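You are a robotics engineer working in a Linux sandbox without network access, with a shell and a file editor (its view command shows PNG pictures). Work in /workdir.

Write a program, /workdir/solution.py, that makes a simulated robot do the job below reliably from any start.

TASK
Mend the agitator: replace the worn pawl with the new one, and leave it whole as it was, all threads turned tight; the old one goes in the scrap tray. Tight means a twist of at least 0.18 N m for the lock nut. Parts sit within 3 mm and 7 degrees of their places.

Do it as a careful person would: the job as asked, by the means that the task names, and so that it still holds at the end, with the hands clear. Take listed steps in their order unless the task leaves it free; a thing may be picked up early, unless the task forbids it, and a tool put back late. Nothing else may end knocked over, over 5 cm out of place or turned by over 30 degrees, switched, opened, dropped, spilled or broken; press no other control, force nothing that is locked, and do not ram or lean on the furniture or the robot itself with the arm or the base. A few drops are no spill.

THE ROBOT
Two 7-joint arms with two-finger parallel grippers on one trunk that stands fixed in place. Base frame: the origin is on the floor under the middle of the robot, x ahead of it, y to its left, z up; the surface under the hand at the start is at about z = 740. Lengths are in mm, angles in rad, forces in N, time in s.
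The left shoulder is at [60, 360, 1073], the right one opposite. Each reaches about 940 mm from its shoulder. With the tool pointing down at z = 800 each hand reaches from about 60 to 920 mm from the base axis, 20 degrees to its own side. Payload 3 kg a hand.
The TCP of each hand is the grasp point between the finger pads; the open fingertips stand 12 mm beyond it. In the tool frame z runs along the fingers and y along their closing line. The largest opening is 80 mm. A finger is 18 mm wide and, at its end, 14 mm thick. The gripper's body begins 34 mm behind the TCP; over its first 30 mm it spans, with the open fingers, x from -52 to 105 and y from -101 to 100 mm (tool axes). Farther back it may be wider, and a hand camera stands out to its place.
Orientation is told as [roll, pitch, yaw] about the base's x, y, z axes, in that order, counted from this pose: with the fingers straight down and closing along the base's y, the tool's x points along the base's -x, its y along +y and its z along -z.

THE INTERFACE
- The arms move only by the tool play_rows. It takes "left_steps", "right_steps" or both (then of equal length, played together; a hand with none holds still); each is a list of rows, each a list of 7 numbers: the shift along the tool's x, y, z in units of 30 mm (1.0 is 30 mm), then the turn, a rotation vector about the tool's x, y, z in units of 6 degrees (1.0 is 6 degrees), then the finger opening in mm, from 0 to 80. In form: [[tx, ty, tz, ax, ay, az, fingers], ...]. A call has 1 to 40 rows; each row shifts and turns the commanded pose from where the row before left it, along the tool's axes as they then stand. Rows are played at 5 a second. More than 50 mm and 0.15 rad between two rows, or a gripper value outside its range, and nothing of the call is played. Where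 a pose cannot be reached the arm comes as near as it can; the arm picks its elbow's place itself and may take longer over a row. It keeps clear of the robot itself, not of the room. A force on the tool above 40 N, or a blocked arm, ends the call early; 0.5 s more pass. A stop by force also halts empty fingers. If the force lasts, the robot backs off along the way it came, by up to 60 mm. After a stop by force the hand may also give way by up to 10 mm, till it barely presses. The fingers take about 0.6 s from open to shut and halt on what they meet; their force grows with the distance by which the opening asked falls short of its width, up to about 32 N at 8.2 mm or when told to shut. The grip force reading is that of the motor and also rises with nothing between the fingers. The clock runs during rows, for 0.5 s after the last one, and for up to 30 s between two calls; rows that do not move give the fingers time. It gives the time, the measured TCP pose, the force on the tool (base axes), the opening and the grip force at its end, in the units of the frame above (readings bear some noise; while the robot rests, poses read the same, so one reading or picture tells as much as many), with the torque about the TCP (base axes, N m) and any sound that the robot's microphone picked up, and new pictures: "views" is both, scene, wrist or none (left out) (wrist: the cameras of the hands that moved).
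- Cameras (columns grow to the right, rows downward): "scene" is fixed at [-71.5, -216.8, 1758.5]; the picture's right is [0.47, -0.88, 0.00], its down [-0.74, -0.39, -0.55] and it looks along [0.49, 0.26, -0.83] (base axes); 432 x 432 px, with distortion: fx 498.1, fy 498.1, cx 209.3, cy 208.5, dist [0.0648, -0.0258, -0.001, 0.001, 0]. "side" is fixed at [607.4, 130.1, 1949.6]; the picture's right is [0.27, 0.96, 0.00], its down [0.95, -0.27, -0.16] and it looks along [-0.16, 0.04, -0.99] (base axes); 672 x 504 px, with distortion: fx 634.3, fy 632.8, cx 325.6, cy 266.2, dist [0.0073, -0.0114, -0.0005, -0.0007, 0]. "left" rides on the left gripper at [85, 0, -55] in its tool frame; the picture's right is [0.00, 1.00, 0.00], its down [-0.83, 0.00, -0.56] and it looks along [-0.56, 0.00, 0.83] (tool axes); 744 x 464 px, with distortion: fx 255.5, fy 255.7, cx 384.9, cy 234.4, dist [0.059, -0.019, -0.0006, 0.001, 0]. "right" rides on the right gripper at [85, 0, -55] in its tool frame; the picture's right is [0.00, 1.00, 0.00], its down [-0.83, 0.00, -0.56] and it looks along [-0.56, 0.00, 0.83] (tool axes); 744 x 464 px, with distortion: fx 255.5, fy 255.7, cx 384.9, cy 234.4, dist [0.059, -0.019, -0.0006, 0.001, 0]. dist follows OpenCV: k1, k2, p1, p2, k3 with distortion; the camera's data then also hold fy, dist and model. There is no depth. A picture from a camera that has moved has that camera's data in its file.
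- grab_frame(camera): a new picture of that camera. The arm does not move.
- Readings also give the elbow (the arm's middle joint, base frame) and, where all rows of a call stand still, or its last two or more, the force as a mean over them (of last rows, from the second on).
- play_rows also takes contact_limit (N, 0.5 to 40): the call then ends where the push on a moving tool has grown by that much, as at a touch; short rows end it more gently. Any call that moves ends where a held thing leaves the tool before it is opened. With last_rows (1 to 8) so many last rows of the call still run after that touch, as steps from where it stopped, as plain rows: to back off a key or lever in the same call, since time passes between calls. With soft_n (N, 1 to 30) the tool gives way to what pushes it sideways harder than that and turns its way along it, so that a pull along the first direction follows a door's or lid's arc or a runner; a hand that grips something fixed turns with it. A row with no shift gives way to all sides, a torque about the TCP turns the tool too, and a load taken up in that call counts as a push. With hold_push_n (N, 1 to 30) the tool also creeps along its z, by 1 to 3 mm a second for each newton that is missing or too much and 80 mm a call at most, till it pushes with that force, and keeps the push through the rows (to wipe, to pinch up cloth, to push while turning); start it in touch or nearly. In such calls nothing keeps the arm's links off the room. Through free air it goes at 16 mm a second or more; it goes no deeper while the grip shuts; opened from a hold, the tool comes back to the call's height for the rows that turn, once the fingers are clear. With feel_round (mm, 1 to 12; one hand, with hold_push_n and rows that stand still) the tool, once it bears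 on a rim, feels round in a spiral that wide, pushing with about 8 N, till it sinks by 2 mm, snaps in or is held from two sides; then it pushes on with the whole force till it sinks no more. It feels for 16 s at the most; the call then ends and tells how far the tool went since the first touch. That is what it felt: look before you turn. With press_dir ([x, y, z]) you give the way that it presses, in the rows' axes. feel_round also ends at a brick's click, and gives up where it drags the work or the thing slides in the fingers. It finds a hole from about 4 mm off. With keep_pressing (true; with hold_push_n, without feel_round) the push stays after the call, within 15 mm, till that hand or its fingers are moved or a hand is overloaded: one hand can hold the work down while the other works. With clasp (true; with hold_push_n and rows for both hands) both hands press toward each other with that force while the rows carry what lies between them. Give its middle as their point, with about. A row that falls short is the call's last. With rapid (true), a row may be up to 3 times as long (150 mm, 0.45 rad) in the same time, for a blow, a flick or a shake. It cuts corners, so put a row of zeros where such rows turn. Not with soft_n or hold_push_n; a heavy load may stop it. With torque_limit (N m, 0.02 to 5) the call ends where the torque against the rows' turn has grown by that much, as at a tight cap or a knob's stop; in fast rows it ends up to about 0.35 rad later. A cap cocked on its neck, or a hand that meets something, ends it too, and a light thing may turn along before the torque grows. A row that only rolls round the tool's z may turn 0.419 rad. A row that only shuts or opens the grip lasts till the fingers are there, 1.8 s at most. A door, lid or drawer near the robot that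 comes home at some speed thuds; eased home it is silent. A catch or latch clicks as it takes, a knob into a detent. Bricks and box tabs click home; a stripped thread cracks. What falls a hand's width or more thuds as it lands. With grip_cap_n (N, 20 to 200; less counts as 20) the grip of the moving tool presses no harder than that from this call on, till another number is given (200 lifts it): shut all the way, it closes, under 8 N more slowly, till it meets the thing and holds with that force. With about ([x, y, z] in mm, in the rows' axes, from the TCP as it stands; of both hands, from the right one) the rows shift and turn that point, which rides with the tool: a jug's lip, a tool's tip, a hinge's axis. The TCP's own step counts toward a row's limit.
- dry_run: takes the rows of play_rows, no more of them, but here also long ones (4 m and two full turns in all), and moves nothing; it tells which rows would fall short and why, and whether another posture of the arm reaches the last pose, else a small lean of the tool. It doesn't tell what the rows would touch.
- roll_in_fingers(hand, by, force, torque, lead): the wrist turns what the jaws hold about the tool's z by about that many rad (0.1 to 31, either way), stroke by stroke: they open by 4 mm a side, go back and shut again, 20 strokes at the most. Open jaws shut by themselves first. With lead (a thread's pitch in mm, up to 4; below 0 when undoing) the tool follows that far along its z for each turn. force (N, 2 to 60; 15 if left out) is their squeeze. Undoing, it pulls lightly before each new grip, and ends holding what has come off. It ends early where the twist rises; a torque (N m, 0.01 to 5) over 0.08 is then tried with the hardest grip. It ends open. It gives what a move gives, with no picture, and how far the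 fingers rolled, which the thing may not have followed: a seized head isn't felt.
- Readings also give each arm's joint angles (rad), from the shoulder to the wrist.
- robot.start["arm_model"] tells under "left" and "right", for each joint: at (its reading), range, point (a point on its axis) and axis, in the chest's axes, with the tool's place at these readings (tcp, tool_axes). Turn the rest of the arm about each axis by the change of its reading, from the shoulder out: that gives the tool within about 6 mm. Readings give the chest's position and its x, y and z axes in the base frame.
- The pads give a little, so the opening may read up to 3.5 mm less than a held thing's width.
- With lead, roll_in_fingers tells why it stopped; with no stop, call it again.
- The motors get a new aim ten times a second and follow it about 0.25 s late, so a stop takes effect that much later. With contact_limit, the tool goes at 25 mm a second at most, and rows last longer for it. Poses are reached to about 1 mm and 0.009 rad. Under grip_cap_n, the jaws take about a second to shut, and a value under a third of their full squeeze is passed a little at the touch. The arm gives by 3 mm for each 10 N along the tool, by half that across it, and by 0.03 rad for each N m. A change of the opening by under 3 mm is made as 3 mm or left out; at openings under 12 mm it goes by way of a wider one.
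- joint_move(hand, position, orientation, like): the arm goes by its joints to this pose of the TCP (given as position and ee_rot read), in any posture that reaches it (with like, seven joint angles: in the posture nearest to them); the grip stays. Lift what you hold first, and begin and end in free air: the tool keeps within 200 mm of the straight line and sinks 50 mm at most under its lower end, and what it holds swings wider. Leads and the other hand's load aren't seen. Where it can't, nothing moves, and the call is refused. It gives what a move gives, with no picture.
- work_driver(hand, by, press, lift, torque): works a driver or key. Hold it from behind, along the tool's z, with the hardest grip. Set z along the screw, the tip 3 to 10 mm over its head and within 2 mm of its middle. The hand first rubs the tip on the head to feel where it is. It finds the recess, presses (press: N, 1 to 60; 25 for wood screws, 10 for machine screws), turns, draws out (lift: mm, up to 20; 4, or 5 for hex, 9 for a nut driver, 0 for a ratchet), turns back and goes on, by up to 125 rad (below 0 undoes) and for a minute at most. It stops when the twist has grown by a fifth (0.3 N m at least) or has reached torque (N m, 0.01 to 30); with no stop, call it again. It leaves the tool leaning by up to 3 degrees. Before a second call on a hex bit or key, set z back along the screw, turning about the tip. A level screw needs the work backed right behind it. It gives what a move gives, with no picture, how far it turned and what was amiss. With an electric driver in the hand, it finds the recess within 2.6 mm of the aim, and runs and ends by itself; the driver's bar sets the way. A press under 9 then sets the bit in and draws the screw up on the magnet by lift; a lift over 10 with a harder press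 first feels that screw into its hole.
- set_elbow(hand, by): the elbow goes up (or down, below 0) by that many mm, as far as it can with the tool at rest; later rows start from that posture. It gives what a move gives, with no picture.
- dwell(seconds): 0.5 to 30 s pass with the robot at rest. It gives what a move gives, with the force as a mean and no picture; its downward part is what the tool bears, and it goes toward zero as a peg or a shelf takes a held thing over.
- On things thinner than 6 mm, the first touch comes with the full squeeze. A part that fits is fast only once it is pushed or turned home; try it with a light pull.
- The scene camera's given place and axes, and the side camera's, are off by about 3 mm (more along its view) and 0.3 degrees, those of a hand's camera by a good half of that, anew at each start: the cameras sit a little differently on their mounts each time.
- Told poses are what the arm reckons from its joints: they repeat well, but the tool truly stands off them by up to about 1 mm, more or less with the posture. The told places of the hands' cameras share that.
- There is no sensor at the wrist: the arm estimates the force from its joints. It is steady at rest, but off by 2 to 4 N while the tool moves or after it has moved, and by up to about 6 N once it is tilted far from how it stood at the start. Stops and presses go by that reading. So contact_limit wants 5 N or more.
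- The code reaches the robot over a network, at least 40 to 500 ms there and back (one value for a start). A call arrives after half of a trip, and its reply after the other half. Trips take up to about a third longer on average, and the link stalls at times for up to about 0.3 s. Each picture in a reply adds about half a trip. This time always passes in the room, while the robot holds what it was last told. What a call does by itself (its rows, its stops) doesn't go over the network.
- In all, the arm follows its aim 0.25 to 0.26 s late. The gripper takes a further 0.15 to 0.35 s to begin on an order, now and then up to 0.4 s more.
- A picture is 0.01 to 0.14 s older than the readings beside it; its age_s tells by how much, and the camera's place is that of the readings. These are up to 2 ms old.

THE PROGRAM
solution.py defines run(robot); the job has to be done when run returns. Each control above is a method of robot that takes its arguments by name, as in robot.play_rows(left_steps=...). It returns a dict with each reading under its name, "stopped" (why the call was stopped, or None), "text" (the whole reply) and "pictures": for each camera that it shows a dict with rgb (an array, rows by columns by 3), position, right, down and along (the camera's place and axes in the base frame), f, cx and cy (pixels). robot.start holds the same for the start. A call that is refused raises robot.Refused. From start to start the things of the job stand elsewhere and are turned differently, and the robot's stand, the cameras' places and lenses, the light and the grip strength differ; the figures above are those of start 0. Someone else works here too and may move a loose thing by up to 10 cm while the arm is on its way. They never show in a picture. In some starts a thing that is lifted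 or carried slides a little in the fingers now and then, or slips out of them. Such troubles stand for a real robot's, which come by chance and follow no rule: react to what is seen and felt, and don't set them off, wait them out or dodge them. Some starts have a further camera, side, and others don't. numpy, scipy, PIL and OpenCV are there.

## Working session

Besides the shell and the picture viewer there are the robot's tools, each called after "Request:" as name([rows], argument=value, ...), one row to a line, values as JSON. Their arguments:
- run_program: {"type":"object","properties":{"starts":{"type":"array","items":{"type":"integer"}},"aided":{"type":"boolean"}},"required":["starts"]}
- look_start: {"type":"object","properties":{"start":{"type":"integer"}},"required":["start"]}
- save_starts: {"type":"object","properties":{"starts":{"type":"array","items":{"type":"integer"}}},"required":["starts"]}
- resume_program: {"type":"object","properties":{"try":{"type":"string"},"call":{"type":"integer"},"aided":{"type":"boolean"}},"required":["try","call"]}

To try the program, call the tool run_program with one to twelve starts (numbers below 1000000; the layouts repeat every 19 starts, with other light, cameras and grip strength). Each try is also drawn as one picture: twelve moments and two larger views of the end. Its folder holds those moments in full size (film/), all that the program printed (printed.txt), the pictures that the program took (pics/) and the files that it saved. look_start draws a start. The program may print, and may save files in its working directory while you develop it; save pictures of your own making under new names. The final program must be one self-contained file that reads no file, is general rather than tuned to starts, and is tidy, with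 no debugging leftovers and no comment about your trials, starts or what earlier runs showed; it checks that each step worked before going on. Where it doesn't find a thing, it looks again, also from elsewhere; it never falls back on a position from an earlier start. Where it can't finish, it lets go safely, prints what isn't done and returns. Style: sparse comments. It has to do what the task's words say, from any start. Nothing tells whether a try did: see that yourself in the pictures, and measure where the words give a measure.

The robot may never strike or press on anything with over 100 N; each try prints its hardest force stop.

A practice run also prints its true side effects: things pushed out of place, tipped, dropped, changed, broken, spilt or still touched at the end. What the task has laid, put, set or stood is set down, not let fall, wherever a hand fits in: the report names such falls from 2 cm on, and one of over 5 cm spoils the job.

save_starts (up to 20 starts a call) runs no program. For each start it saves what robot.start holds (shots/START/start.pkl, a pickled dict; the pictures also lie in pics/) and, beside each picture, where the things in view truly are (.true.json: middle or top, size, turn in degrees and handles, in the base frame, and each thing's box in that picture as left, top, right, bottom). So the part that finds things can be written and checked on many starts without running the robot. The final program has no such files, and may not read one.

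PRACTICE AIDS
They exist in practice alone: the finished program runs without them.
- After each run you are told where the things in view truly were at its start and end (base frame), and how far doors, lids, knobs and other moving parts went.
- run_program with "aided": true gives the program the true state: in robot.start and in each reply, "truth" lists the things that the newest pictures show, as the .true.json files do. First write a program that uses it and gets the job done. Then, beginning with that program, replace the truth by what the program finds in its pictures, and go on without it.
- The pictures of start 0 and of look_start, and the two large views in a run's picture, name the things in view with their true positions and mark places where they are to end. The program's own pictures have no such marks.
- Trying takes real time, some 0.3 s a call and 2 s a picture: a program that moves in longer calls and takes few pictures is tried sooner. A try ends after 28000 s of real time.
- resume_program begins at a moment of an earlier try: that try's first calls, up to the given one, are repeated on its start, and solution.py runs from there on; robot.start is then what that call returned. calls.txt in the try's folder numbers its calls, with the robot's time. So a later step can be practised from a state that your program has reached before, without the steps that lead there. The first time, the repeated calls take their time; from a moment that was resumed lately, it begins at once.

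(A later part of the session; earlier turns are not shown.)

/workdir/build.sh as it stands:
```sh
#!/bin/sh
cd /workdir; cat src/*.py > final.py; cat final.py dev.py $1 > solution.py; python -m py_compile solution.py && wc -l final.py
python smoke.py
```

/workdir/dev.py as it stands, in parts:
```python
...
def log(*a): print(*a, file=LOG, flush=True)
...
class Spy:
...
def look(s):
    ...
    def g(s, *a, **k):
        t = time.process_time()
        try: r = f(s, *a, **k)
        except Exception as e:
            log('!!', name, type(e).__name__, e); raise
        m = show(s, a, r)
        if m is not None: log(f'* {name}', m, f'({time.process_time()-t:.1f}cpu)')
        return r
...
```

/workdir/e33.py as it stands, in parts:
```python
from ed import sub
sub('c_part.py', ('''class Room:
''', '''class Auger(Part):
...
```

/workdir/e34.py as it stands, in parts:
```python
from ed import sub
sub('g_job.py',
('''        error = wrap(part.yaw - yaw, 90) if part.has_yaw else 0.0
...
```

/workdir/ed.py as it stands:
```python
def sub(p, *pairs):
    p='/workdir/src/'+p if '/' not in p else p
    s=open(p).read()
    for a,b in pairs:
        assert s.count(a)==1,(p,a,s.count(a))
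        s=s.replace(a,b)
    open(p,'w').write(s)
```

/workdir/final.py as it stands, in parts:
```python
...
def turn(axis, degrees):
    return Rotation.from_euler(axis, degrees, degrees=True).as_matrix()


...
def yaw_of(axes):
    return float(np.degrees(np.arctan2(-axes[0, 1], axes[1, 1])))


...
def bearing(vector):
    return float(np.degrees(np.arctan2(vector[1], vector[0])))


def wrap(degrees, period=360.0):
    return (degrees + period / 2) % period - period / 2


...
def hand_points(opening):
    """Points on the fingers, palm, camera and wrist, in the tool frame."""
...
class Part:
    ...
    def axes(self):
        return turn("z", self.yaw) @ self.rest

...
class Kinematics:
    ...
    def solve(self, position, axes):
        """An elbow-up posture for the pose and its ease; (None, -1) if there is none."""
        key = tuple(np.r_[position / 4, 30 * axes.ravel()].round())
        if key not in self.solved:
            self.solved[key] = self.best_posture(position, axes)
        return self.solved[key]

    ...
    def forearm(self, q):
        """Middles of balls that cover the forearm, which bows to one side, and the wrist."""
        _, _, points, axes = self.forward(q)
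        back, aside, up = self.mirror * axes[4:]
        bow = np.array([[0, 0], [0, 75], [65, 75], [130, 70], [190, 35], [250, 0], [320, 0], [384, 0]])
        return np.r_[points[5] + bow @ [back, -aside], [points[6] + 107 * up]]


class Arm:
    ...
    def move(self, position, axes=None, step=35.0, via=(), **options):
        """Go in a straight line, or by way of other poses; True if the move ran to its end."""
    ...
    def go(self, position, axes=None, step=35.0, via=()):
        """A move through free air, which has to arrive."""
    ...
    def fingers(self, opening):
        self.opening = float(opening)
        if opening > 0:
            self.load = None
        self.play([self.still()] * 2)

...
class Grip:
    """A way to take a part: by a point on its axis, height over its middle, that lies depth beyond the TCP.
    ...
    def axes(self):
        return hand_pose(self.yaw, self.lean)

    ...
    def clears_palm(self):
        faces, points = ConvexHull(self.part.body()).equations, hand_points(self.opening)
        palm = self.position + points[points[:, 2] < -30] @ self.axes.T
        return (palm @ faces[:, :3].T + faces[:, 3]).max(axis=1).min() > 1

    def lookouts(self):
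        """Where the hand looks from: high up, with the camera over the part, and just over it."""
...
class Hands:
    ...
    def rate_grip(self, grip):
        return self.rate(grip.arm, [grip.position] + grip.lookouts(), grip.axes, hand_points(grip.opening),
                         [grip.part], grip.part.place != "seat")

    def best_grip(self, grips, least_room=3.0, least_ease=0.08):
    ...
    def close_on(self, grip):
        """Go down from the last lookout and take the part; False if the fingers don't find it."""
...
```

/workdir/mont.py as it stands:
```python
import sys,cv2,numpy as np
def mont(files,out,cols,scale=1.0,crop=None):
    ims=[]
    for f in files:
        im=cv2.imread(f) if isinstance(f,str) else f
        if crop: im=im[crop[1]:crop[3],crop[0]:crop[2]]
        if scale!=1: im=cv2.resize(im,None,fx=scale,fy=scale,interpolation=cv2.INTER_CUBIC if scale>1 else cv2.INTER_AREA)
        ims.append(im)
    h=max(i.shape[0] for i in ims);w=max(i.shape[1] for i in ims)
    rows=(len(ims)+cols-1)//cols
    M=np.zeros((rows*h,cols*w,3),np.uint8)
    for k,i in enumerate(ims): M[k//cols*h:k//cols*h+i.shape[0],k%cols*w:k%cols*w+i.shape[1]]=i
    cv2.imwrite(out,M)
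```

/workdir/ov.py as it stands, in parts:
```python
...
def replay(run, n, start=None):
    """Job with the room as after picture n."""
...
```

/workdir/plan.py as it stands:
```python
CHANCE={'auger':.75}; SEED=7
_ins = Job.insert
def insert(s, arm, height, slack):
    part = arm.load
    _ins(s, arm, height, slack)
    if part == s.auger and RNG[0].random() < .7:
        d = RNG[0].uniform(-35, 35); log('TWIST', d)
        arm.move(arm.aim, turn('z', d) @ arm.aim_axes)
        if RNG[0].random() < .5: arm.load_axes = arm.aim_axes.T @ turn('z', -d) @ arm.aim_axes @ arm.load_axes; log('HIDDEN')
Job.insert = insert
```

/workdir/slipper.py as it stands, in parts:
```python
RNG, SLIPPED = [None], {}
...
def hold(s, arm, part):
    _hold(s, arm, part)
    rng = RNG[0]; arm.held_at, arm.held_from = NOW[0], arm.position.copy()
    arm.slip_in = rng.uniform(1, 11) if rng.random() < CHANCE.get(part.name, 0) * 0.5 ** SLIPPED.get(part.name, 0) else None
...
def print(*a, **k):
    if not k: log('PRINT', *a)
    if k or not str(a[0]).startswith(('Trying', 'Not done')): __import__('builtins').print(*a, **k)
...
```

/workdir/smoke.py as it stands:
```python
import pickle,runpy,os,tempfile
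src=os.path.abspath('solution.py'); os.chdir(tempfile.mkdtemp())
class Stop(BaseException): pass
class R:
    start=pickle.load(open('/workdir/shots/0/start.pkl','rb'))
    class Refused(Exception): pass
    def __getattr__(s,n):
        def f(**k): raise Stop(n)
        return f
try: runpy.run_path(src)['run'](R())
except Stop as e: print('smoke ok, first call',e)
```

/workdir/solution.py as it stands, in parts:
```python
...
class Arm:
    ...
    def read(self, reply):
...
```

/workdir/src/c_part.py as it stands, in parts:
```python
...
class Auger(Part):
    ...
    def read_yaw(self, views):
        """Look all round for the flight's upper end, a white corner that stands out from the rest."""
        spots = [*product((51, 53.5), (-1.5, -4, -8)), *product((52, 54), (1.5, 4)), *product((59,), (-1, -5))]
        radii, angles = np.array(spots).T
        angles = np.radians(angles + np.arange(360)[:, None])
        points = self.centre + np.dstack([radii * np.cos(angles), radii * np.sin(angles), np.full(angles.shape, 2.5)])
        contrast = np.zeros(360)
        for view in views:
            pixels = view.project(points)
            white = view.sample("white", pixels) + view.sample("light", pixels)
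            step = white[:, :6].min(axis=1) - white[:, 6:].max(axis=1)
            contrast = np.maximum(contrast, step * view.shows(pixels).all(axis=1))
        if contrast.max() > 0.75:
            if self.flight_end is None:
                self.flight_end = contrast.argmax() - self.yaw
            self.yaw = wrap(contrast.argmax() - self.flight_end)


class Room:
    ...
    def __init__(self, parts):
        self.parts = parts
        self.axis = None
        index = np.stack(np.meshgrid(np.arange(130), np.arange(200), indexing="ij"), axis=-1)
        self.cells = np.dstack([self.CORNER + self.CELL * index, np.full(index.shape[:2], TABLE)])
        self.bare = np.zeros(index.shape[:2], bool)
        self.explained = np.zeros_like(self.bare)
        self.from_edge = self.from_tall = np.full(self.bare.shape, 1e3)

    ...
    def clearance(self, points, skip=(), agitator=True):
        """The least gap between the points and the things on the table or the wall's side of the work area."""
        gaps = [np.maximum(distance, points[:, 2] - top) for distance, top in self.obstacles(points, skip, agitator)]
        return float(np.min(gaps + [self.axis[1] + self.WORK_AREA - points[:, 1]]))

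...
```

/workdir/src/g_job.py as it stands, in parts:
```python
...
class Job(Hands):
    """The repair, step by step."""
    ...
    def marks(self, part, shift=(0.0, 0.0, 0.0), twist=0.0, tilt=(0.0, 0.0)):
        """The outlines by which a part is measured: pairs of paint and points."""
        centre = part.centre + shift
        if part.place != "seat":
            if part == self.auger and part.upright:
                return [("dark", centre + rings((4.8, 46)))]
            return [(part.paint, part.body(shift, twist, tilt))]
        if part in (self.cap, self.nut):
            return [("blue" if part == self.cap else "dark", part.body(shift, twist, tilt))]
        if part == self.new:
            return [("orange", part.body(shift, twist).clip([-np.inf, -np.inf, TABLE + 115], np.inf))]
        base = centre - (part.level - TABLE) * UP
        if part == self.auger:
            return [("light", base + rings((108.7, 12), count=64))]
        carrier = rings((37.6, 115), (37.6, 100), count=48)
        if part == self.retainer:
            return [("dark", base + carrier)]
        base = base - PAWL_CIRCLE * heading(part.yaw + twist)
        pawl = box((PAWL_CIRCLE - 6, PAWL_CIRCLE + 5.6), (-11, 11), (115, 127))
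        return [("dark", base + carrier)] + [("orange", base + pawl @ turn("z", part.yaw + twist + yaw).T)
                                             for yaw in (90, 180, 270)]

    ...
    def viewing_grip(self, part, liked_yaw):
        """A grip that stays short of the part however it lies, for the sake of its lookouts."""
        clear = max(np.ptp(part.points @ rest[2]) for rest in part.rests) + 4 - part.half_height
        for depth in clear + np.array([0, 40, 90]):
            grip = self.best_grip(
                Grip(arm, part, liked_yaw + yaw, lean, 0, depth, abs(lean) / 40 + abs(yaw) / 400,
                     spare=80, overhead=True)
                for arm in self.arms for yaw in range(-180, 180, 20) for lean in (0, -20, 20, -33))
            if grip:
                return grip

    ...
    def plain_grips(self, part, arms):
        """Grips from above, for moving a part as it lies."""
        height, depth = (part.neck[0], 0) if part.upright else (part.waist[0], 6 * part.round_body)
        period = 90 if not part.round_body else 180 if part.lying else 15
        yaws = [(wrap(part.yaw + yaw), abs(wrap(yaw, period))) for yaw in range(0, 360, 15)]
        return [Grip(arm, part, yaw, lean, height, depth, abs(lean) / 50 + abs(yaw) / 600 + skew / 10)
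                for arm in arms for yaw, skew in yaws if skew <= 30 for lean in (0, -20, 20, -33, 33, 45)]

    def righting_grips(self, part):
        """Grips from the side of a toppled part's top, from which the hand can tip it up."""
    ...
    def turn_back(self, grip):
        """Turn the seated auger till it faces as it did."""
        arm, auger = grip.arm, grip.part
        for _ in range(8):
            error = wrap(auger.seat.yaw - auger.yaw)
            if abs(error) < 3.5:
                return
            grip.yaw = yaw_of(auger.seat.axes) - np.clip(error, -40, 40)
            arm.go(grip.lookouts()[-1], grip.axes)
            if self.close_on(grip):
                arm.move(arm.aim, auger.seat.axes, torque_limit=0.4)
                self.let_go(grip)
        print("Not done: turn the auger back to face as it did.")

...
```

View /workdir/m_auger.png

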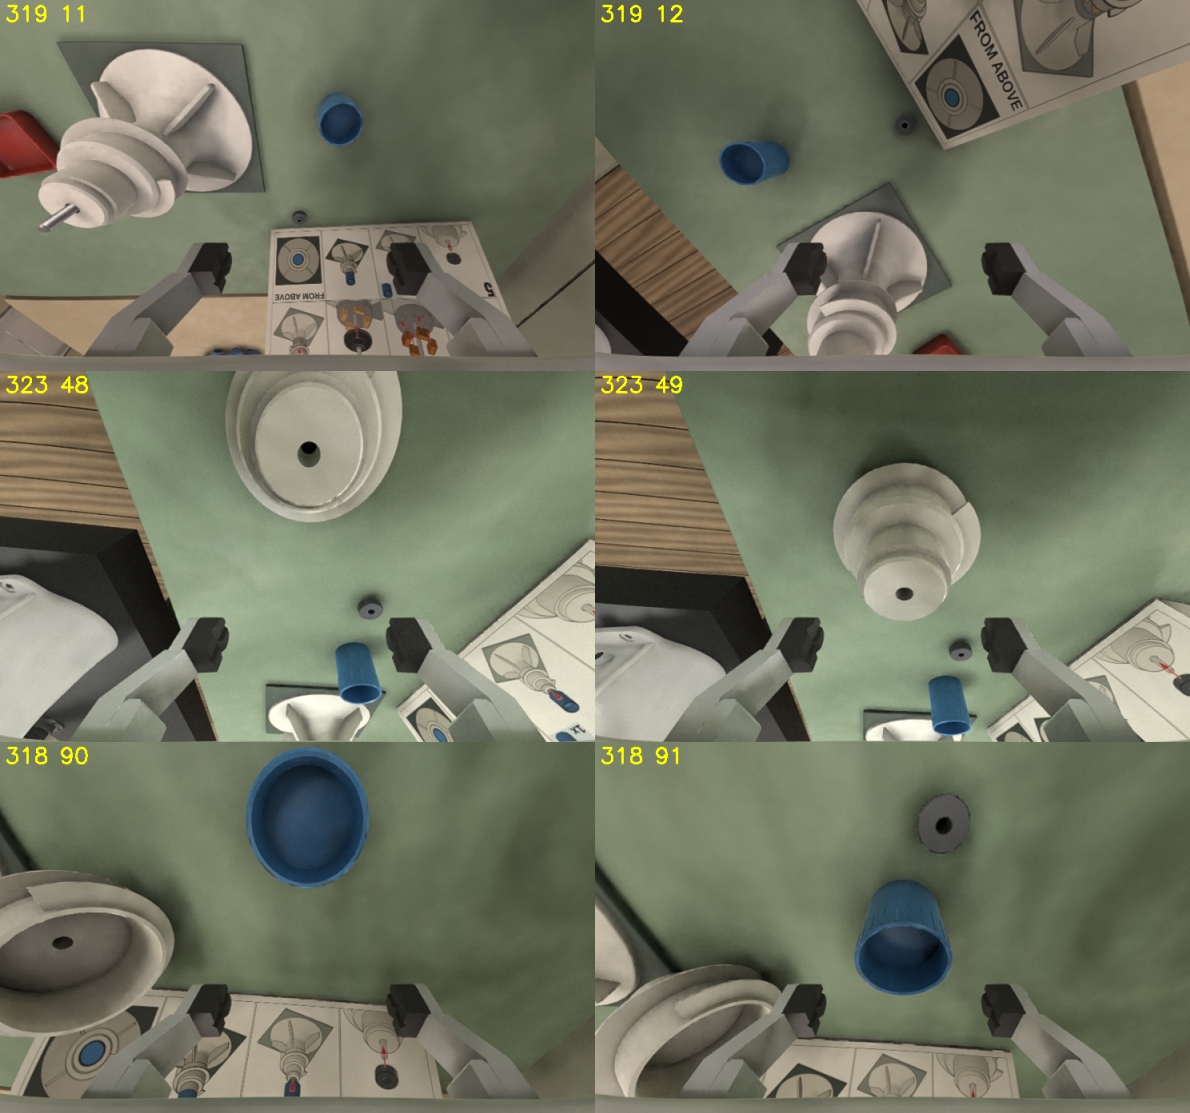

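```bash
cd /workdir && cat > e35.py <<'E'
from ed import sub
sub('c_part.py',
('''        """Look all round for the flight's upper end, a white corner that stands out from the rest."""
''', '''        """Look all round for the flight's upper end, a white corner that stands out; False if it doesn't show."""
'''),
('''        if contrast.max() > 0.75:
            if self.flight_end is None:
                self.flight_end = contrast.argmax() - self.yaw
            self.yaw = wrap(contrast.argmax() - self.flight_end)
''', '''        if contrast.max() < 0.75:
            return False
        if self.flight_end is None:
            self.flight_end = contrast.argmax() - self.yaw
        self.yaw = wrap(contrast.argmax() - self.flight_end)
        return True
'''))
sub('g_job.py',
('''        if part == self.auger:
            part.yaw = bearing(arm.axes @ arm.load_axes[:, 0])
            part.read_yaw(views)
''', ''),
('''        arm, auger = grip.arm, grip.part
        for _ in range(8):
            error = wrap(auger.seat.yaw - auger.yaw)
            if abs(error) < 3.5:
                return
            grip.yaw = yaw_of(auger.seat.axes) - np.clip(error, -40, 40)
            arm.go(grip.lookouts()[-1], grip.axes)
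            if self.close_on(grip):
                arm.move(arm.aim, auger.seat.axes, torque_limit=0.4)
''', '''        arm, auger, seat = grip.arm, grip.part, grip.part.seat
        for _ in range(7):
            for yaw in (0, 50, 100, 150, -50, -100, -150):
                arm.move(grip.lookouts()[-1], turn("z", yaw) @ seat.axes)
                if auger.read_yaw([self.look(arm)]):
                    break
            error = wrap(seat.yaw - auger.yaw)
            if abs(error) < 3.5:
                return
            grip.yaw = yaw_of(seat.axes) - np.clip(error, -60, 60)
            arm.go(grip.lookouts()[-1], grip.axes)
            if self.close_on(grip):
                arm.move(arm.aim, seat.axes, torque_limit=0.4)
'''),
('''        for depth in clear + np.array([0, 40, 90]):
''', '''        for overhead, depth in product((True, False), clear + np.array([0, 40, 90])):
'''),
('''                     spare=80, overhead=True)
''', '''                     spare=80, overhead=overhead)
'''))
E
python3 e35.py && ./build.sh "slipper.py plan.py" && python3 - <<'E'
from ov import *
j=replay('050_start319',12,15)
n=j.nut; n.place='table'; n.centre=np.array([840.3,390.4,748.]); n.tumbled=True
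print('from_tall',j.room.clearance(n.centre[None],[n]))
def show(g): return g and (g.arm.side,g.yaw,g.lean,round(g.depth),g.overhead,np.round(j.rate_grip(g),2))
print('view',show(j.viewing_grip(n,0)))
n.rest=n.rests[-1]
print('right',show(j.best_grip(j.righting_grips(n))))
print('plain',show(j.best_grip(j.plain_grips(n,j.arms))))
E
```

```text
1909 final.py
smoke ok, first call joint_move
from_tall 39.69999999999999
view ('left', -20, -33, 26, False, array([3.1 , 0.66]))
right None
plain None
```

```bash
cd /workdir && python3 - <<'E'
from ov import *
j=replay('050_start319',12,15)
n=j.nut; n.place='table'; n.centre=np.array([840.3,390.4,748.]); n.tumbled=True; n.rest=n.rests[-1]
out=[]
for g in j.plain_grips(n,[j.left])+[g for g in j.righting_grips(n) if g.arm is j.left]:
    pts=hand_points(g.opening)
    cl=[j.room.clearance(p+pts@g.axes.T,[n]) for p in [g.position]+g.lookouts()]
    out.append((min(cl),g.yaw,g.lean,g.tip_to,np.round(cl),np.round(j.rate_grip(g),2),g.clears_palm()))
out.sort(key=lambda o:-o[0])
for o in out[:8]: print(o)
print(j.room.axis,[(p.name,p.place,p.centre) for p in j.room.parts if p.place=='table'])
sub=(j.room.from_tall<0)[74:100,120:142]
print('\n'.join(''.join('#' if c else '.' for c in r[::-1]) for r in sub[::-1]))
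E
```

```text
(25.499638203942823, np.float64(-4.892635843134485e-07), -33, np.float64(50.0), array([25., 43., 25.]), array([-16.81,  -1.  ]), np.True_)
(23.3210820638827, np.float64(-4.892635558917391e-07), -33, None, array([23., 41., 23.]), array([-16.81,  -1.  ]), np.True_)
(20.180471507406466, np.float64(179.99999951073642), 50, np.float64(-33.0), array([20., 30., 25.]), array([-27.41,  -1.  ]), np.True_)
(19.220437607728798, np.float64(14.999999510736444), -33, None, array([19., 37., 19.]), array([-14.42,  -1.  ]), np.True_)
(15.393381054385316, np.float64(-4.892635843134485e-07), -25, np.float64(50.0), array([15., 23., 15.]), array([-14.71,  -1.  ]), np.True_)
(12.829942144126107, np.float64(179.99999951073642), 45, None, array([13., 34., 13.]), array([-30.25,  -1.  ]), np.True_)
(11.922008822319299, np.float64(179.99999951073642), 43, np.float64(-33.0), array([12., 34., 12.]), array([-25.4,  -1. ]), np.True_)
(9.666365321013473, np.float64(29.999999510736444), -33, None, array([10., 27., 10.]), array([-13.95,  -1.  ]), np.True_)
[660.13 210.22 740.  ] [('cap', 'table', array([629.48, 449.87, 770.3 ])), ('lock nut', 'table', array([840.3, 390.4, 748. ])), ('new pawl', 'table', array([579.33, -91.66, 748.5 ])), ('scrap tray', 'table', array([678.2 , -59.18, 754.  ]))]
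##################....
##################....
##################....
##################....
###################...
###################...
###################...
###################...
###################...
##################....
#################.....
################......
####..................
......................
......................
......................
......................
......................
......................
......................
......................
......................
......................
......................
......................
......................
```

```bash
cd /workdir && python3 - <<'E'
from ov import *
j=replay('050_start319',12,15)
n=j.nut; n.place='table'; n.centre=np.array([840.3,390.4,748.]); n.tumbled=True; n.rest=n.rests[-1]
g=Grip(j.left,n,0,-33,3,6)
for p in [g.position]+g.lookouts():
    q,e=j.left.chain.solve(p,g.axes); B=j.left.chain.forearm(q)
    print(p.round(),q.round(2),round(e,2),[(b.round().tolist(),round(j.room.clearance(b[None]))) for b in B if j.room.clearance(b[None])<75])
E
```

```text
[837. 390. 757.] [-0.07  1.04  0.04  1.53  0.02 -0.01 -0.08] 0.57 [([656.0, 308.0, 887.0], 43), ([620.0, 308.0, 942.0], 51), ([585.0, 313.0, 996.0], 73)]
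[819. 390. 892.] [-0.07  0.7   0.03  1.76  0.04  0.11 -0.09] 0.69 []
[837. 390. 788.] [-0.07  0.97  0.04  1.58  0.03  0.02 -0.08] 0.6 [([656.0, 308.0, 917.0], 43), ([619.0, 308.0, 971.0], 51)]
```

```bash
cd /workdir && cat > plan.py <<'E'
CHANCE={}; SEED=7
_ins = Job.insert
def insert(s, arm, height, slack):
    part = arm.load
    _ins(s, arm, height, slack)
    if part == s.auger:
        d = RNG[0].uniform(-180, 180); log('TWIST', d)
        base = arm.aim_axes; opening = arm.load_width + 24
        arm.fingers(opening); arm.go(arm.aim, turn('z', -d / 2) @ base); arm.fingers(0); s.hold(arm, part)
        arm.move(arm.aim, turn('z', d / 2) @ base)
Job.insert = insert
E
./build.sh "slipper.py plan.py"
```

```text
1909 final.py
smoke ok, first call joint_move
```

Request:
run_program(starts=[324,326,327,330,331,333,335,339], aided=true)

```text
start 324: the program ran to its end; ended at 881 s after 307 calls; force stops 0; side effects: none; picture: runs/051_start324/film.png
truly, at the start (base frame, mm): new pawl middle [565.0, -59.0, 748.0], turned 7.0 degrees; agitator auger middle [660.0, 160.0, 883.0], turned -90.0 degrees; softener cap middle [660.0, 160.0, 952.0], turned -90.0 degrees; scrap tray top [861.0, -111.0, 744.0], turned -67.0 degrees
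truly, at the end (base frame, mm): new pawl middle [633.0, 159.0, 858.0], turned 179.0 degrees; agitator auger middle [660.0, 160.0, 883.0], turned -90.0 degrees; softener cap middle [659.0, 160.0, 952.0], turned -90.0 degrees; worn pawl middle [858.0, -109.0, 752.0], turned -160.0 degrees; scrap tray top [862.0, -110.0, 744.0], turned -67.0 degrees
The agitator is mended.

start 326: the program ran to its end; ended at 974 s after 327 calls; force stops 0; side effects: none; picture: runs/051_start326/film.png
truly, at the start (base frame, mm): new pawl middle [575.0, 1.0, 748.0], turned 112.0 degrees; agitator auger middle [560.0, 160.0, 883.0], turned -90.0 degrees; softener cap middle [560.0, 160.0, 952.0], turned -90.0 degrees; scrap tray top [503.0, -96.0, 744.0], turned -84.0 degrees; agitator base middle [560.0, 160.0, 847.0], turned -90.0 degrees; leaflet middle [792.0, 557.0, 873.0], turned -103.0 degrees
truly, at the end (base frame, mm): new pawl middle [534.0, 161.0, 858.0], turned -179.0 degrees; agitator auger middle [560.0, 160.0, 883.0], turned -88.0 degrees; softener cap middle [560.0, 160.0, 952.0], turned -90.0 degrees; worn pawl middle [503.0, -98.0, 752.0], turned -180.0 degrees; scrap tray top [503.0, -96.0, 744.0], turned -84.0 degrees
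The agitator is mended.

start 327: the program ran to its end; ended at 828 s after 286 calls; force stops 0; side effects: none; picture: runs/051_start327/film.png
truly, at the start (base frame, mm): new pawl middle [427.0, -100.0, 748.0], turned 122.0 degrees; agitator auger middle [610.0, 210.0, 883.0], turned -90.0 degrees; softener cap middle [610.0, 210.0, 952.0], turned -90.0 degrees; scrap tray top [677.0, -43.0, 744.0], turned 119.0 degrees
truly, at the end (base frame, mm): new pawl middle [584.0, 210.0, 858.0], turned -180.0 degrees; agitator auger middle [611.0, 210.0, 883.0], turned -89.0 degrees; softener cap middle [610.0, 210.0, 952.0], turned -90.0 degrees; worn pawl middle [676.0, -47.0, 752.0], turned -160.0 degrees; scrap tray top [677.0, -43.0, 744.0], turned 119.0 degrees
The agitator is mended.

start 330: the program ran to its end; ended at 819 s after 283 calls; force stops 0; side effects: none; picture: runs/051_start330/film.png
truly, at the start (base frame, mm): new pawl middle [593.0, -22.0, 748.0], turned -7.0 degrees; agitator auger middle [660.0, 310.0, 883.0], turned -90.0 degrees; softener cap middle [660.0, 310.0, 952.0], turned -90.0 degrees; scrap tray top [727.0, 94.0, 744.0], turned -60.0 degrees
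truly, at the end (base frame, mm): new pawl middle [634.0, 310.0, 858.0], turned -180.0 degrees; agitator auger middle [660.0, 310.0, 883.0], turned -89.0 degrees; softener cap middle [660.0, 310.0, 952.0], turned -90.0 degrees; worn pawl middle [727.0, 92.0, 752.0], turned -159.0 degrees; scrap tray top [728.0, 94.0, 744.0], turned -60.0 degrees
The agitator is mended.

start 331: the program ran to its end; ended at 799 s after 281 calls; force stops 0; side effects: none; picture: runs/051_start331/film.png
truly, at the start (base frame, mm): new pawl middle [820.0, 2.0, 748.0], turned -148.0 degrees; agitator auger middle [760.0, 210.0, 883.0], turned -90.0 degrees; softener cap middle [760.0, 210.0, 952.0], turned -90.0 degrees; scrap tray top [706.0, -110.0, 744.0], turned -147.0 degrees; scrap tray middle [706.0, -110.0, 754.0], turned -147.0 degrees
truly, at the end (base frame, mm): new pawl middle [734.0, 210.0, 858.0], turned -180.0 degrees; agitator auger middle [760.0, 211.0, 883.0], turned -89.0 degrees; softener cap middle [760.0, 210.0, 952.0], turned -90.0 degrees; worn pawl middle [704.0, -107.0, 752.0], turned 120.0 degrees; scrap tray top [706.0, -110.0, 744.0], turned -147.0 degrees
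The agitator is mended.

start 333: the program ran to its end; ended at 804 s after 288 calls; force stops 0; side effects: none; picture: runs/051_start333/film.png
truly, at the start (base frame, mm): new pawl middle [573.0, -141.0, 748.0], turned -61.0 degrees; agitator auger middle [760.0, 110.0, 883.0], turned -90.0 degrees; softener cap middle [760.0, 110.0, 952.0], turned -90.0 degrees; scrap tray top [823.0, -106.0, 744.0], turned 166.0 degrees
truly, at the end (base frame, mm): new pawl middle [734.0, 110.0, 858.0], turned 180.0 degrees; agitator auger middle [760.0, 110.0, 883.0], turned -92.0 degrees; softener cap middle [760.0, 110.0, 952.0], turned -90.0 degrees; worn pawl middle [825.0, -112.0, 752.0], turned -100.0 degrees; scrap tray top [823.0, -106.0, 744.0], turned 166.0 degrees
The agitator is mended.

start 335: the program ran to its end; ended at 822 s after 260 calls; force stops 0; side effects: none; picture: runs/051_start335/film.png
truly, at the start (base frame, mm): new pawl middle [400.0, 72.0, 748.0], turned -169.0 degrees; agitator auger middle [560.0, 110.0, 883.0], turned -90.0 degrees; softener cap middle [560.0, 110.0, 952.0], turned -90.0 degrees; scrap tray top [561.0, -195.0, 744.0], turned -99.0 degrees; agitator base middle [560.0, 110.0, 847.0], turned -90.0 degrees; scrap tray middle [561.0, -195.0, 754.0], turned -99.0 degrees
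truly, at the end (base frame, mm): new pawl middle [534.0, 111.0, 858.0], turned 179.0 degrees; agitator auger middle [559.0, 111.0, 883.0], turned -90.0 degrees; softener cap middle [560.0, 110.0, 952.0], turned -91.0 degrees; worn pawl middle [557.0, -196.0, 752.0], turned -180.0 degrees; scrap tray top [562.0, -194.0, 744.0], turned -99.0 degrees
The agitator is mended.

start 339: the program ran to its end; ended at 933 s after 340 calls; force stops 0; side effects: none; picture: runs/051_start339/film.png
truly, at the start (base frame, mm): new pawl middle [423.0, -5.0, 748.0], turned 131.0 degrees; agitator auger middle [510.0, 160.0, 883.0], turned -90.0 degrees; softener cap middle [510.0, 160.0, 952.0], turned -90.0 degrees; scrap tray top [479.0, -151.0, 744.0], turned -11.0 degrees; agitator base middle [510.0, 160.0, 847.0], turned -90.0 degrees
truly, at the end (base frame, mm): new pawl middle [484.0, 160.0, 858.0], turned -178.0 degrees; agitator auger middle [510.0, 160.0, 883.0], turned -89.0 degrees; softener cap middle [510.0, 160.0, 952.0], turned -90.0 degrees; worn pawl middle [478.0, -157.0, 752.0], turned -100.0 degrees; scrap tray top [479.0, -151.0, 744.0], turned -11.0 degrees
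The agitator is mended.
```

```bash
cd /workdir && for d in runs/051_start*; do echo "${d#runs/051_} twist $(grep TWIST $d/log.txt | awk '{printf "%.0f ",$2}') reads $(grep -c read_yaw $d/log.txt) slips $(grep -c 'PRINT Trying' $d/log.txt) $(grep "'by': 25" $d/log.txt | sed -E 's/.*roll \[ *[0-9.]+ +[-0-9.]+ +([0-9.]+).*rolled: ([0-9.]+)(.*)/\1:\2\3/; s/\| strokes: [0-9]+//; s/\| stopped: the twist at the wrist rose to the torque asked for/TIGHT/' | tr '\n' ' ')"; done; ./build.sh && cp final.py solution.py && cp final.py final_052.py && awk 'length>120' solution.py | wc -l; python3 -m pyflakes solution.py 2>&1 | head -5
```

```text
start324 twist 174  reads 7 slips 0 947.8:19.897  946.3:15.708  945.8:2.478  TIGHT 
start326 twist -135  reads 9 slips 0 946.9:19.199  944.8:15.882  946.3:2.845  TIGHT 
start327 twist 78  reads 5 slips 0 947.5:19.373  944.6:15.708  946.4:2.827  TIGHT 
start330 twist -86  reads 7 slips 0 947.6:19.199  944.3:15.708  946.9:2.827  TIGHT 
start331 twist -57  reads 6 slips 0 947.6:19.722  944.9:15.708  947.:2.356  TIGHT 
start333 twist 95  reads 8 slips 0 946.4:20.42  943.4:15.708  945.9:1.71  TIGHT 
start335 twist -27  reads 4 slips 0 947.:19.548  944.6:15.708  946.6:3.299  TIGHT 
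start339 twist 141  reads 11 slips 0 947.2:19.373  944.7:15.708  945.9:3.211  TIGHT 
1909 final.py
smoke ok, first call joint_move
0
python3.13: No module named pyflakes
```

Request:
run_program(starts=[373,374,375,376,377,378,379,380,381,382,383,384])

```text
start 373: the program ran to its end; ended at 750 s after 273 calls; force stops 0; side effects: none; picture: runs/052_start373/film.png
truly, at the start (base frame, mm): new pawl middle [400.0, 72.0, 748.0], turned -169.0 degrees; agitator auger middle [560.0, 110.0, 883.0], turned -90.0 degrees; softener cap middle [560.0, 110.0, 952.0], turned -90.0 degrees; scrap tray top [561.0, -195.0, 744.0], turned -99.0 degrees; scrap tray middle [561.0, -195.0, 754.0], turned -99.0 degrees
truly, at the end (base frame, mm): new pawl middle [533.0, 110.0, 858.0], turned -180.0 degrees; agitator auger middle [559.0, 110.0, 883.0], turned -89.0 degrees; softener cap middle [560.0, 110.0, 952.0], turned -90.0 degrees; worn pawl middle [557.0, -194.0, 752.0], turned -180.0 degrees; scrap tray top [561.0, -195.0, 744.0], turned -99.0 degrees
Trying again: the lock nut slipped out of the fingers.
The agitator is mended.

start 374: the program ran to its end; ended at 756 s after 243 calls; force stops 0; side effects: none; picture: runs/052_start374/film.png
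truly, at the start (base frame, mm): new pawl middle [672.0, -68.0, 748.0], turned 157.0 degrees; agitator auger middle [660.0, 260.0, 883.0], turned -90.0 degrees; softener cap middle [660.0, 260.0, 952.0], turned -90.0 degrees; scrap tray top [609.0, 76.0, 744.0], turned -169.0 degrees; scrap tray middle [609.0, 76.0, 754.0], turned -169.0 degrees
truly, at the end (base frame, mm): new pawl middle [634.0, 260.0, 858.0], turned -180.0 degrees; agitator auger middle [660.0, 260.0, 883.0], turned -89.0 degrees; softener cap middle [660.0, 260.0, 952.0], turned -90.0 degrees; worn pawl middle [609.0, 72.0, 752.0], turned -80.0 degrees; scrap tray top [609.0, 76.0, 744.0], turned -169.0 degrees
The agitator is mended.

start 375: the program ran to its end; ended at 798 s after 273 calls; force stops 0; side effects: none; picture: runs/052_start375/film.png
truly, at the start (base frame, mm): new pawl middle [400.0, 110.0, 748.0], turned 127.0 degrees; agitator auger middle [560.0, 110.0, 883.0], turned -90.0 degrees; softener cap middle [560.0, 110.0, 952.0], turned -90.0 degrees; scrap tray top [493.0, -198.0, 744.0], turned -52.0 degrees
truly, at the end (base frame, mm): new pawl middle [533.0, 110.0, 858.0], turned -180.0 degrees; agitator auger middle [559.0, 110.0, 883.0], turned -90.0 degrees; softener cap middle [560.0, 110.0, 952.0], turned -90.0 degrees; worn pawl middle [491.0, -201.0, 752.0], turned -120.0 degrees; scrap tray top [493.0, -198.0, 744.0], turned -52.0 degrees
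The agitator is mended.

start 376: the program ran to its end; ended at 792 s after 265 calls; force stops 0; side effects: none; picture: runs/052_start376/film.png
truly, at the start (base frame, mm): new pawl middle [580.0, -94.0, 748.0], turned -115.0 degrees; agitator auger middle [660.0, 210.0, 883.0], turned -90.0 degrees; softener cap middle [660.0, 210.0, 952.0], turned -90.0 degrees; scrap tray top [678.0, -56.0, 744.0], turned -81.0 degrees; scrap tray middle [678.0, -56.0, 754.0], turned -81.0 degrees
truly, at the end (base frame, mm): new pawl middle [634.0, 210.0, 858.0], turned 179.0 degrees; agitator auger middle [660.0, 210.0, 883.0], turned -88.0 degrees; softener cap middle [660.0, 210.0, 952.0], turned -90.0 degrees; worn pawl middle [674.0, -58.0, 752.0], turned -180.0 degrees; scrap tray top [679.0, -56.0, 744.0], turned -81.0 degrees
The agitator is mended.

start 377: the program ran to its end; ended at 800 s after 291 calls; force stops 0; side effects: none; picture: runs/052_start377/film.png
truly, at the start (base frame, mm): new pawl middle [423.0, -4.0, 748.0], turned 131.0 degrees; agitator auger middle [510.0, 160.0, 883.0], turned -90.0 degrees; softener cap middle [510.0, 160.0, 952.0], turned -90.0 degrees; scrap tray top [479.0, -151.0, 744.0], turned -11.0 degrees; scrap tray middle [479.0, -151.0, 754.0], turned -11.0 degrees
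truly, at the end (base frame, mm): new pawl middle [483.0, 161.0, 858.0], turned -180.0 degrees; agitator auger middle [510.0, 160.0, 883.0], turned -87.0 degrees; softener cap middle [510.0, 160.0, 952.0], turned -107.0 degrees; worn pawl middle [479.0, -158.0, 752.0], turned -99.0 degrees; scrap tray top [479.0, -151.0, 744.0], turned -11.0 degrees
Trying again: the cap slipped out of the fingers.
The agitator is mended.

start 378: the program ran to its end; ended at 867 s after 276 calls; force stops 0; side effects: none; picture: runs/052_start378/film.png
truly, at the start (base frame, mm): new pawl middle [338.0, -19.0, 748.0], turned -95.0 degrees; agitator auger middle [510.0, 160.0, 883.0], turned -90.0 degrees; softener cap middle [510.0, 160.0, 952.0], turned -90.0 degrees; scrap tray top [515.0, -64.0, 744.0], turned -170.0 degrees; scrap tray middle [515.0, -64.0, 754.0], turned -170.0 degrees
truly, at the end (base frame, mm): new pawl middle [484.0, 160.0, 858.0], turned 180.0 degrees; agitator auger middle [510.0, 160.0, 883.0], turned -91.0 degrees; softener cap middle [510.0, 160.0, 952.0], turned -90.0 degrees; worn pawl middle [516.0, -70.0, 752.0], turned -79.0 degrees; scrap tray top [515.0, -64.0, 744.0], turned -170.0 degrees
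The agitator is mended.

start 379: the program ran to its end; ended at 748 s after 249 calls; force stops 0; side effects: none; picture: runs/052_start379/film.png
truly, at the start (base frame, mm): new pawl middle [603.0, -135.0, 748.0], turned -130.0 degrees; agitator auger middle [660.0, 110.0, 883.0], turned -90.0 degrees; softener cap middle [660.0, 110.0, 952.0], turned -90.0 degrees; scrap tray top [772.0, -157.0, 744.0], turned -64.0 degrees; agitator base middle [660.0, 110.0, 847.0], turned -90.0 degrees
truly, at the end (base frame, mm): new pawl middle [634.0, 110.0, 858.0], turned -180.0 degrees; agitator auger middle [659.0, 110.0, 883.0], turned -93.0 degrees; softener cap middle [660.0, 110.0, 952.0], turned -90.0 degrees; worn pawl middle [773.0, -161.0, 752.0], turned -160.0 degrees; scrap tray top [772.0, -157.0, 744.0], turned -64.0 degrees
The agitator is mended.

start 380: the program ran to its end; ended at 761 s after 249 calls; force stops 1, the hardest at 40 N; side effects: none; picture: runs/052_start380/film.png
truly, at the start (base frame, mm): new pawl middle [352.0, -161.0, 748.0], turned -77.0 degrees; agitator auger middle [460.0, 110.0, 883.0], turned -90.0 degrees; softener cap middle [460.0, 110.0, 952.0], turned -90.0 degrees; scrap tray top [649.0, -118.0, 744.0], turned -112.0 degrees; leaflet middle [740.0, 348.0, 873.0], turned -98.0 degrees; agitator base middle [460.0, 110.0, 847.0], turned -90.0 degrees
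truly, at the end (base frame, mm): new pawl middle [434.0, 110.0, 858.0], turned -180.0 degrees; agitator auger middle [459.0, 110.0, 883.0], turned -89.0 degrees; softener cap middle [460.0, 110.0, 952.0], turned -90.0 degrees; worn pawl middle [647.0, -118.0, 752.0], turned 160.0 degrees; scrap tray top [649.0, -118.0, 744.0], turned -112.0 degrees
The agitator is mended.

start 381: the program ran to its end; ended at 777 s after 256 calls; force stops 0; side effects: none; picture: runs/052_start381/film.png
truly, at the start (base frame, mm): new pawl middle [565.0, -59.0, 748.0], turned 7.0 degrees; agitator auger middle [660.0, 160.0, 883.0], turned -90.0 degrees; softener cap middle [660.0, 160.0, 952.0], turned -90.0 degrees; scrap tray top [861.0, -110.0, 744.0], turned -67.0 degrees; agitator base middle [660.0, 160.0, 847.0], turned -90.0 degrees
truly, at the end (base frame, mm): new pawl middle [634.0, 160.0, 858.0], turned -180.0 degrees; agitator auger middle [659.0, 161.0, 883.0], turned -88.0 degrees; softener cap middle [660.0, 160.0, 952.0], turned -90.0 degrees; worn pawl middle [861.0, -109.0, 752.0], turned -160.0 degrees; scrap tray top [862.0, -110.0, 744.0], turned -67.0 degrees
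The agitator is mended.

start 382: the program ran to its end; ended at 761 s after 242 calls; force stops 0; side effects: none; picture: runs/052_start382/film.png
truly, at the start (base frame, mm): new pawl middle [460.0, 172.0, 748.0], turned -27.0 degrees; agitator auger middle [660.0, 260.0, 883.0], turned -90.0 degrees; softener cap middle [660.0, 260.0, 952.0], turned -90.0 degrees; scrap tray top [684.0, 23.0, 744.0], turned -17.0 degrees
truly, at the end (base frame, mm): new pawl middle [634.0, 260.0, 858.0], turned 180.0 degrees; agitator auger middle [660.0, 260.0, 883.0], turned -90.0 degrees; softener cap middle [660.0, 260.0, 952.0], turned -90.0 degrees; worn pawl middle [685.0, 20.0, 752.0], turned -120.0 degrees; scrap tray top [685.0, 23.0, 744.0], turned -17.0 degrees
The agitator is mended.

start 383: the program ran to its end; ended at 849 s after 264 calls; force stops 0; side effects: none; picture: runs/052_start383/film.png
truly, at the start (base frame, mm): new pawl middle [575.0, 1.0, 748.0], turned 112.0 degrees; agitator auger middle [560.0, 160.0, 883.0], turned -90.0 degrees; softener cap middle [560.0, 160.0, 952.0], turned -90.0 degrees; scrap tray top [503.0, -96.0, 744.0], turned -84.0 degrees; scrap tray middle [503.0, -96.0, 754.0], turned -84.0 degrees
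truly, at the end (base frame, mm): new pawl middle [533.0, 160.0, 858.0], turned -180.0 degrees; agitator auger middle [559.0, 161.0, 883.0], turned -89.0 degrees; softener cap middle [560.0, 160.0, 952.0], turned -90.0 degrees; worn pawl middle [501.0, -101.0, 752.0], turned -180.0 degrees; scrap tray top [503.0, -96.0, 744.0], turned -84.0 degrees
The agitator is mended.

start 384: the program ran to its end; ended at 786 s after 258 calls; force stops 0; side effects: none; picture: runs/052_start384/film.png
truly, at the start (base frame, mm): new pawl middle [427.0, -99.0, 748.0], turned 122.0 degrees; agitator auger middle [610.0, 210.0, 883.0], turned -90.0 degrees; softener cap middle [610.0, 210.0, 952.0], turned -90.0 degrees; scrap tray top [677.0, -43.0, 744.0], turned 119.0 degrees; agitator base middle [610.0, 210.0, 847.0], turned -90.0 degrees
truly, at the end (base frame, mm): new pawl middle [584.0, 211.0, 858.0], turned -180.0 degrees; agitator auger middle [610.0, 211.0, 883.0], turned -90.0 degrees; softener cap middle [610.0, 210.0, 952.0], turned -89.0 degrees; worn pawl middle [678.0, -45.0, 752.0], turned -160.0 degrees; scrap tray top [678.0, -43.0, 744.0], turned 119.0 degrees
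The agitator is mended.
```

```bash
cd /workdir && grep -H -E "stopped in row|stopped" runs/04[4-8]*/log.txt runs/05[01]*/log.txt | grep -E "40 N|force on" | sed -E 's/ q\[[^]]*\]//; s/runs\///; s/\/log.txt//' | cut -c1-210 | head -12; python3 - <<'E'
import re
L=[l.split() for l in open('/workdir/runs/052_start380/calls.txt')]
print(open('/workdir/runs/052_start380/calls.txt').readline())
print({' '.join(l[3:]) for l in L})
E
ls runs/052_start380/pics/*.png | xargs -n1 basename | sed 's/.png//; s/_left/l/; s/_right/r/' | tr '\n' ' '; echo; ls runs/049_start304/pics/*.png | xargs -n1 basename | sed 's/.png//; s/_left/l/; s/_right/r/' | tr '\n' ' '
```

```text
044_start209:  #29 50s l play [481.  330.2 782.7] y-0 l0 w57.6 F[-0.1 -0.5  0.4] {'contact_limit': 6} stopped in row 12 (left hand): the force on the tool changed by as much as was asked; the commanded pose now
044_start209:  #51 272s l play [478.9 450.2 753.7] y-60 l0 w29.3 F[-0.7 -0.5  0.9] {'contact_limit': 6} stopped in row 11 (left hand): the force on the tool changed by as much as was asked; the commanded pose n
044_start209:  #71 310s l play [450.6 600.3 826.2] y-0 l-0 w55.7 F[-0.8 -0.2 -0.9] {'contact_limit': 6} stopped in row 11 (left hand): the force on the tool changed by as much as was asked; the commanded pose n
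044_start209:  #89 342s l play [333.3 421.9 761.5] y30 l43 w21.1 F[-0.4 -1.6 -0.8] {'contact_limit': 6} stopped in row 12 (left hand): the force on the tool changed by as much as was asked; the commanded pose n
044_start209:  #118 390s r play [ 650.4 -119.3  765.9] y-20 l-20 w21.1 F[-0.3  0.6  1.8] {'contact_limit': 6} stopped in row 12 (right hand): the force on the tool changed by as much as was asked; the commanded
044_start209:  #150 446s r play [431.9 109.6 871.5] y1 l-35 w21.1 F[ 0.  -1.6  0.7] {'contact_limit': 6} stopped in row 8 (right hand): the force on the tool changed by as much as was asked; the commanded pose 
044_start209:  #170 486s l play [459.8 111.2 890.4] y90 l43 w20.9 F[ 0.3 -1.8  0.1] {'contact_limit': 6} stopped in row 35 (left hand): the force on the tool changed by as much as was asked; the commanded pose 
044_start209:  #194 529s l play [460.1 110.2 923. ] y-0 l-0 w55.7 F[-0.8 -0.1  0.4] {'contact_limit': 6} stopped in row 22 (left hand): the force on the tool changed by as much as was asked; the commanded pose 
044_start209:  #215 560s l play [459.3 109.9 950.4] y0 l-0 w29.1 F[-1.3 -0.4  0.7] {'contact_limit': 6} stopped in row 12 (left hand): the force on the tool changed by as much as was asked; the commanded pose n
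044_start209:  #241 752s l play [460.3 109.9 966.5] y-0 l-0 w57.6 F[-0.7  0.2  1.4] {'contact_limit': 6} stopped in row 17 (left hand): the force on the tool changed by as much as was asked; the commanded pose 
044_start211:  #29 56s l play [631.  480.  782.8] y0 l-0 w57.6 F[-0.6  1.2  2.5] {'contact_limit': 6} stopped in row 11 (left hand): the force on the tool changed by as much as was asked; the commanded pose now
044_start211:  #49 273s l play [540.2 449.9 755. ] y-30 l0 w29.3 F[0.3 0.7 1. ] {'contact_limit': 6} stopped in row 11 (left hand): the force on the tool changed by as much as was asked; the commanded pose now 
1 2.7 s joint_move

{'dry_run', 'joint_move', 'roll_in_fingers', 'play_rows'}
000l 000r 000_scene 000_side 003l 006l 009l 011l 014l 018l 020l 033l 041l 043l 059l 066l 068l 077l 086l 088l 099l 108l 115r 117r 127r 132r 138l 140l 142l 148r 150r 167r 170r 176l 178l 191l 194l 199l 201l 203l 221l 223l 225l 228l 231l 233l 252l 254l 258l 260l 262l 273l 275l 
000l 000r 000_scene 000_side 003l 006l 009l 011l 014l 018l 020l 031l 039l 041l 060l 069l 071l 082l 091l 093l 108l 117l 124r 126r 138r 143r 149l 151l 153l 160r 162r 179r 181r 187l 190l 200l 203l 208l 210l 212l 229l 232l 234l 236l 239l 241l 243l 257l 259l 263l 265l 267l 286l 289l 292l 294l 296l 308l 310l 
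```

```bash
cd /workdir && grep -H -E "stopped" runs/0[345]*/log.txt | grep -v -E "as much as was asked|twist at the wrist|come off|left the tool|felt|sank|sink|snap|two sides" | sed -E 's/ q\[[^]]*\]//; s/runs\///; s/\/log.txt//; s/; the commanded.*//' | cut -c1-190 | tail -14
```

```text
035_start95:  #53 278s l play [510.  449.9 752.1] y30 l0 w29.2 F[-2.1  0.2  2.8] {'contact_limit': 6} stops so far: 1, the hardest at 40 N | stopped in row 11 (left hand): the force on the t
048_start268:  #107 380s r play [429.2  27.4 754.7] y-75 l50 w21.0 F[0.7 1.  1.3] {'contact_limit': 6} stops so far: 1, the hardest at 40 N | stopped in row 11 (right hand): the force on the
048_start282:  #113 376s r play [270.7 -47.4 754.7] y161 l50 w21.1 F[-1.4  1.8 -0.6] {'contact_limit': 6} stops so far: 1, the hardest at 40 N | stopped in row 11 (right hand): the force on 
050_start320:  #373 964s l play [432.6 349.6 830.1] y-122 l-33 w79.5 F[1.8 1.2 0.6]  stops so far: 1, the hardest at 40 N | stopped in row 7 (left hand): the force on the tool passed its lim
```

```bash
cd /workdir && md5sum solution.py final_052.py && python3 - <<'E'
import ast,re
src=open('solution.py').read(); t=ast.parse(src)
names=[n.name for n in ast.walk(t) if isinstance(n,(ast.FunctionDef,ast.ClassDef))]+[a.asname or a.name for n in ast.walk(t) if isinstance(n,(ast.Import,ast.ImportFrom)) for a in n.names]+[x.id for n in t.body if isinstance(n,ast.Assign) for x in n.targets if isinstance(x,ast.Name)]
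print('unused:',[n for n in set(names) if len(re.findall(r'\b%s\b'%n,src))<2 and not n.startswith('__')])
print('comments:',len(re.findall(r'^\s*#',src,re.M)),'prints:',re.findall(r'print\(.*',src))
E
diff final_049.py solution.py | grep '^>' | sed -n 48,100p
```

```text
1a3b1a500643ed3d3f15c5e15476cfc7  solution.py
1a3b1a500643ed3d3f15c5e15476cfc7  final_052.py
unused: ['run']
comments: 14 prints: ['print(f"Trying again: {trouble}.")', 'print("Not done: turn the auger back to face as it did.")', 'print(f"Stopped: {reason}.")', 'print("Not done: " + "; ".join(name for name, _ in steps) + ".")', 'print("The agitator is mended.")', 'print(f"The hands are not clear: {reason}.")']
>                            neck=(40, 56), waist=(38, 56), tilts=(120, 41, 180))
>             contrast = np.array([auger.hole_contrast(view, pose.centre + 46 * pose.axes[:, 2], pose.axes)
>                                  for pose in poses])
>         for overhead, depth in product((True, False), clear + np.array([0, 40, 90])):
>                      spare=80, overhead=overhead)
>         if part == self.auger and part.upright:
>             part.read_yaw(views)
>         error = wrap(part.yaw - yaw, 90 if part.has_yaw else 360)
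>         """Turn the nut down, with the fingertips kept off the auger; True once it is tight."""
>         for _ in range(7):
>             if "twist" in arm.roll(by=25, force=20, lead=1.25, torque=0.3):
>                 return True
>             arm.move(at(arm.aim, max(arm.aim[2], self.nut.level + 10)))
>         return False
> 
>     def turn_back(self, grip):
>         """Turn the seated auger till it faces as it did."""
>         arm, auger, seat = grip.arm, grip.part, grip.part.seat
>         for _ in range(7):
>             for yaw in (0, 50, 100, 150, -50, -100, -150):
>                 arm.move(grip.lookouts()[-1], turn("z", yaw) @ seat.axes)
>                 if auger.read_yaw([self.look(arm)]):
>                     break
>             error = wrap(seat.yaw - auger.yaw)
>             if abs(error) < 3.5:
>                 return
>             grip.yaw = yaw_of(seat.axes) - np.clip(error, -60, 60)
>             arm.go(grip.lookouts()[-1], grip.axes)
>             if self.close_on(grip):
>                 arm.move(arm.aim, seat.axes, torque_limit=0.4)
>                 self.let_go(grip)
>         print("Not done: turn the auger back to face as it did.")
>         if part == self.auger:
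>             self.turn_back(grip)
```

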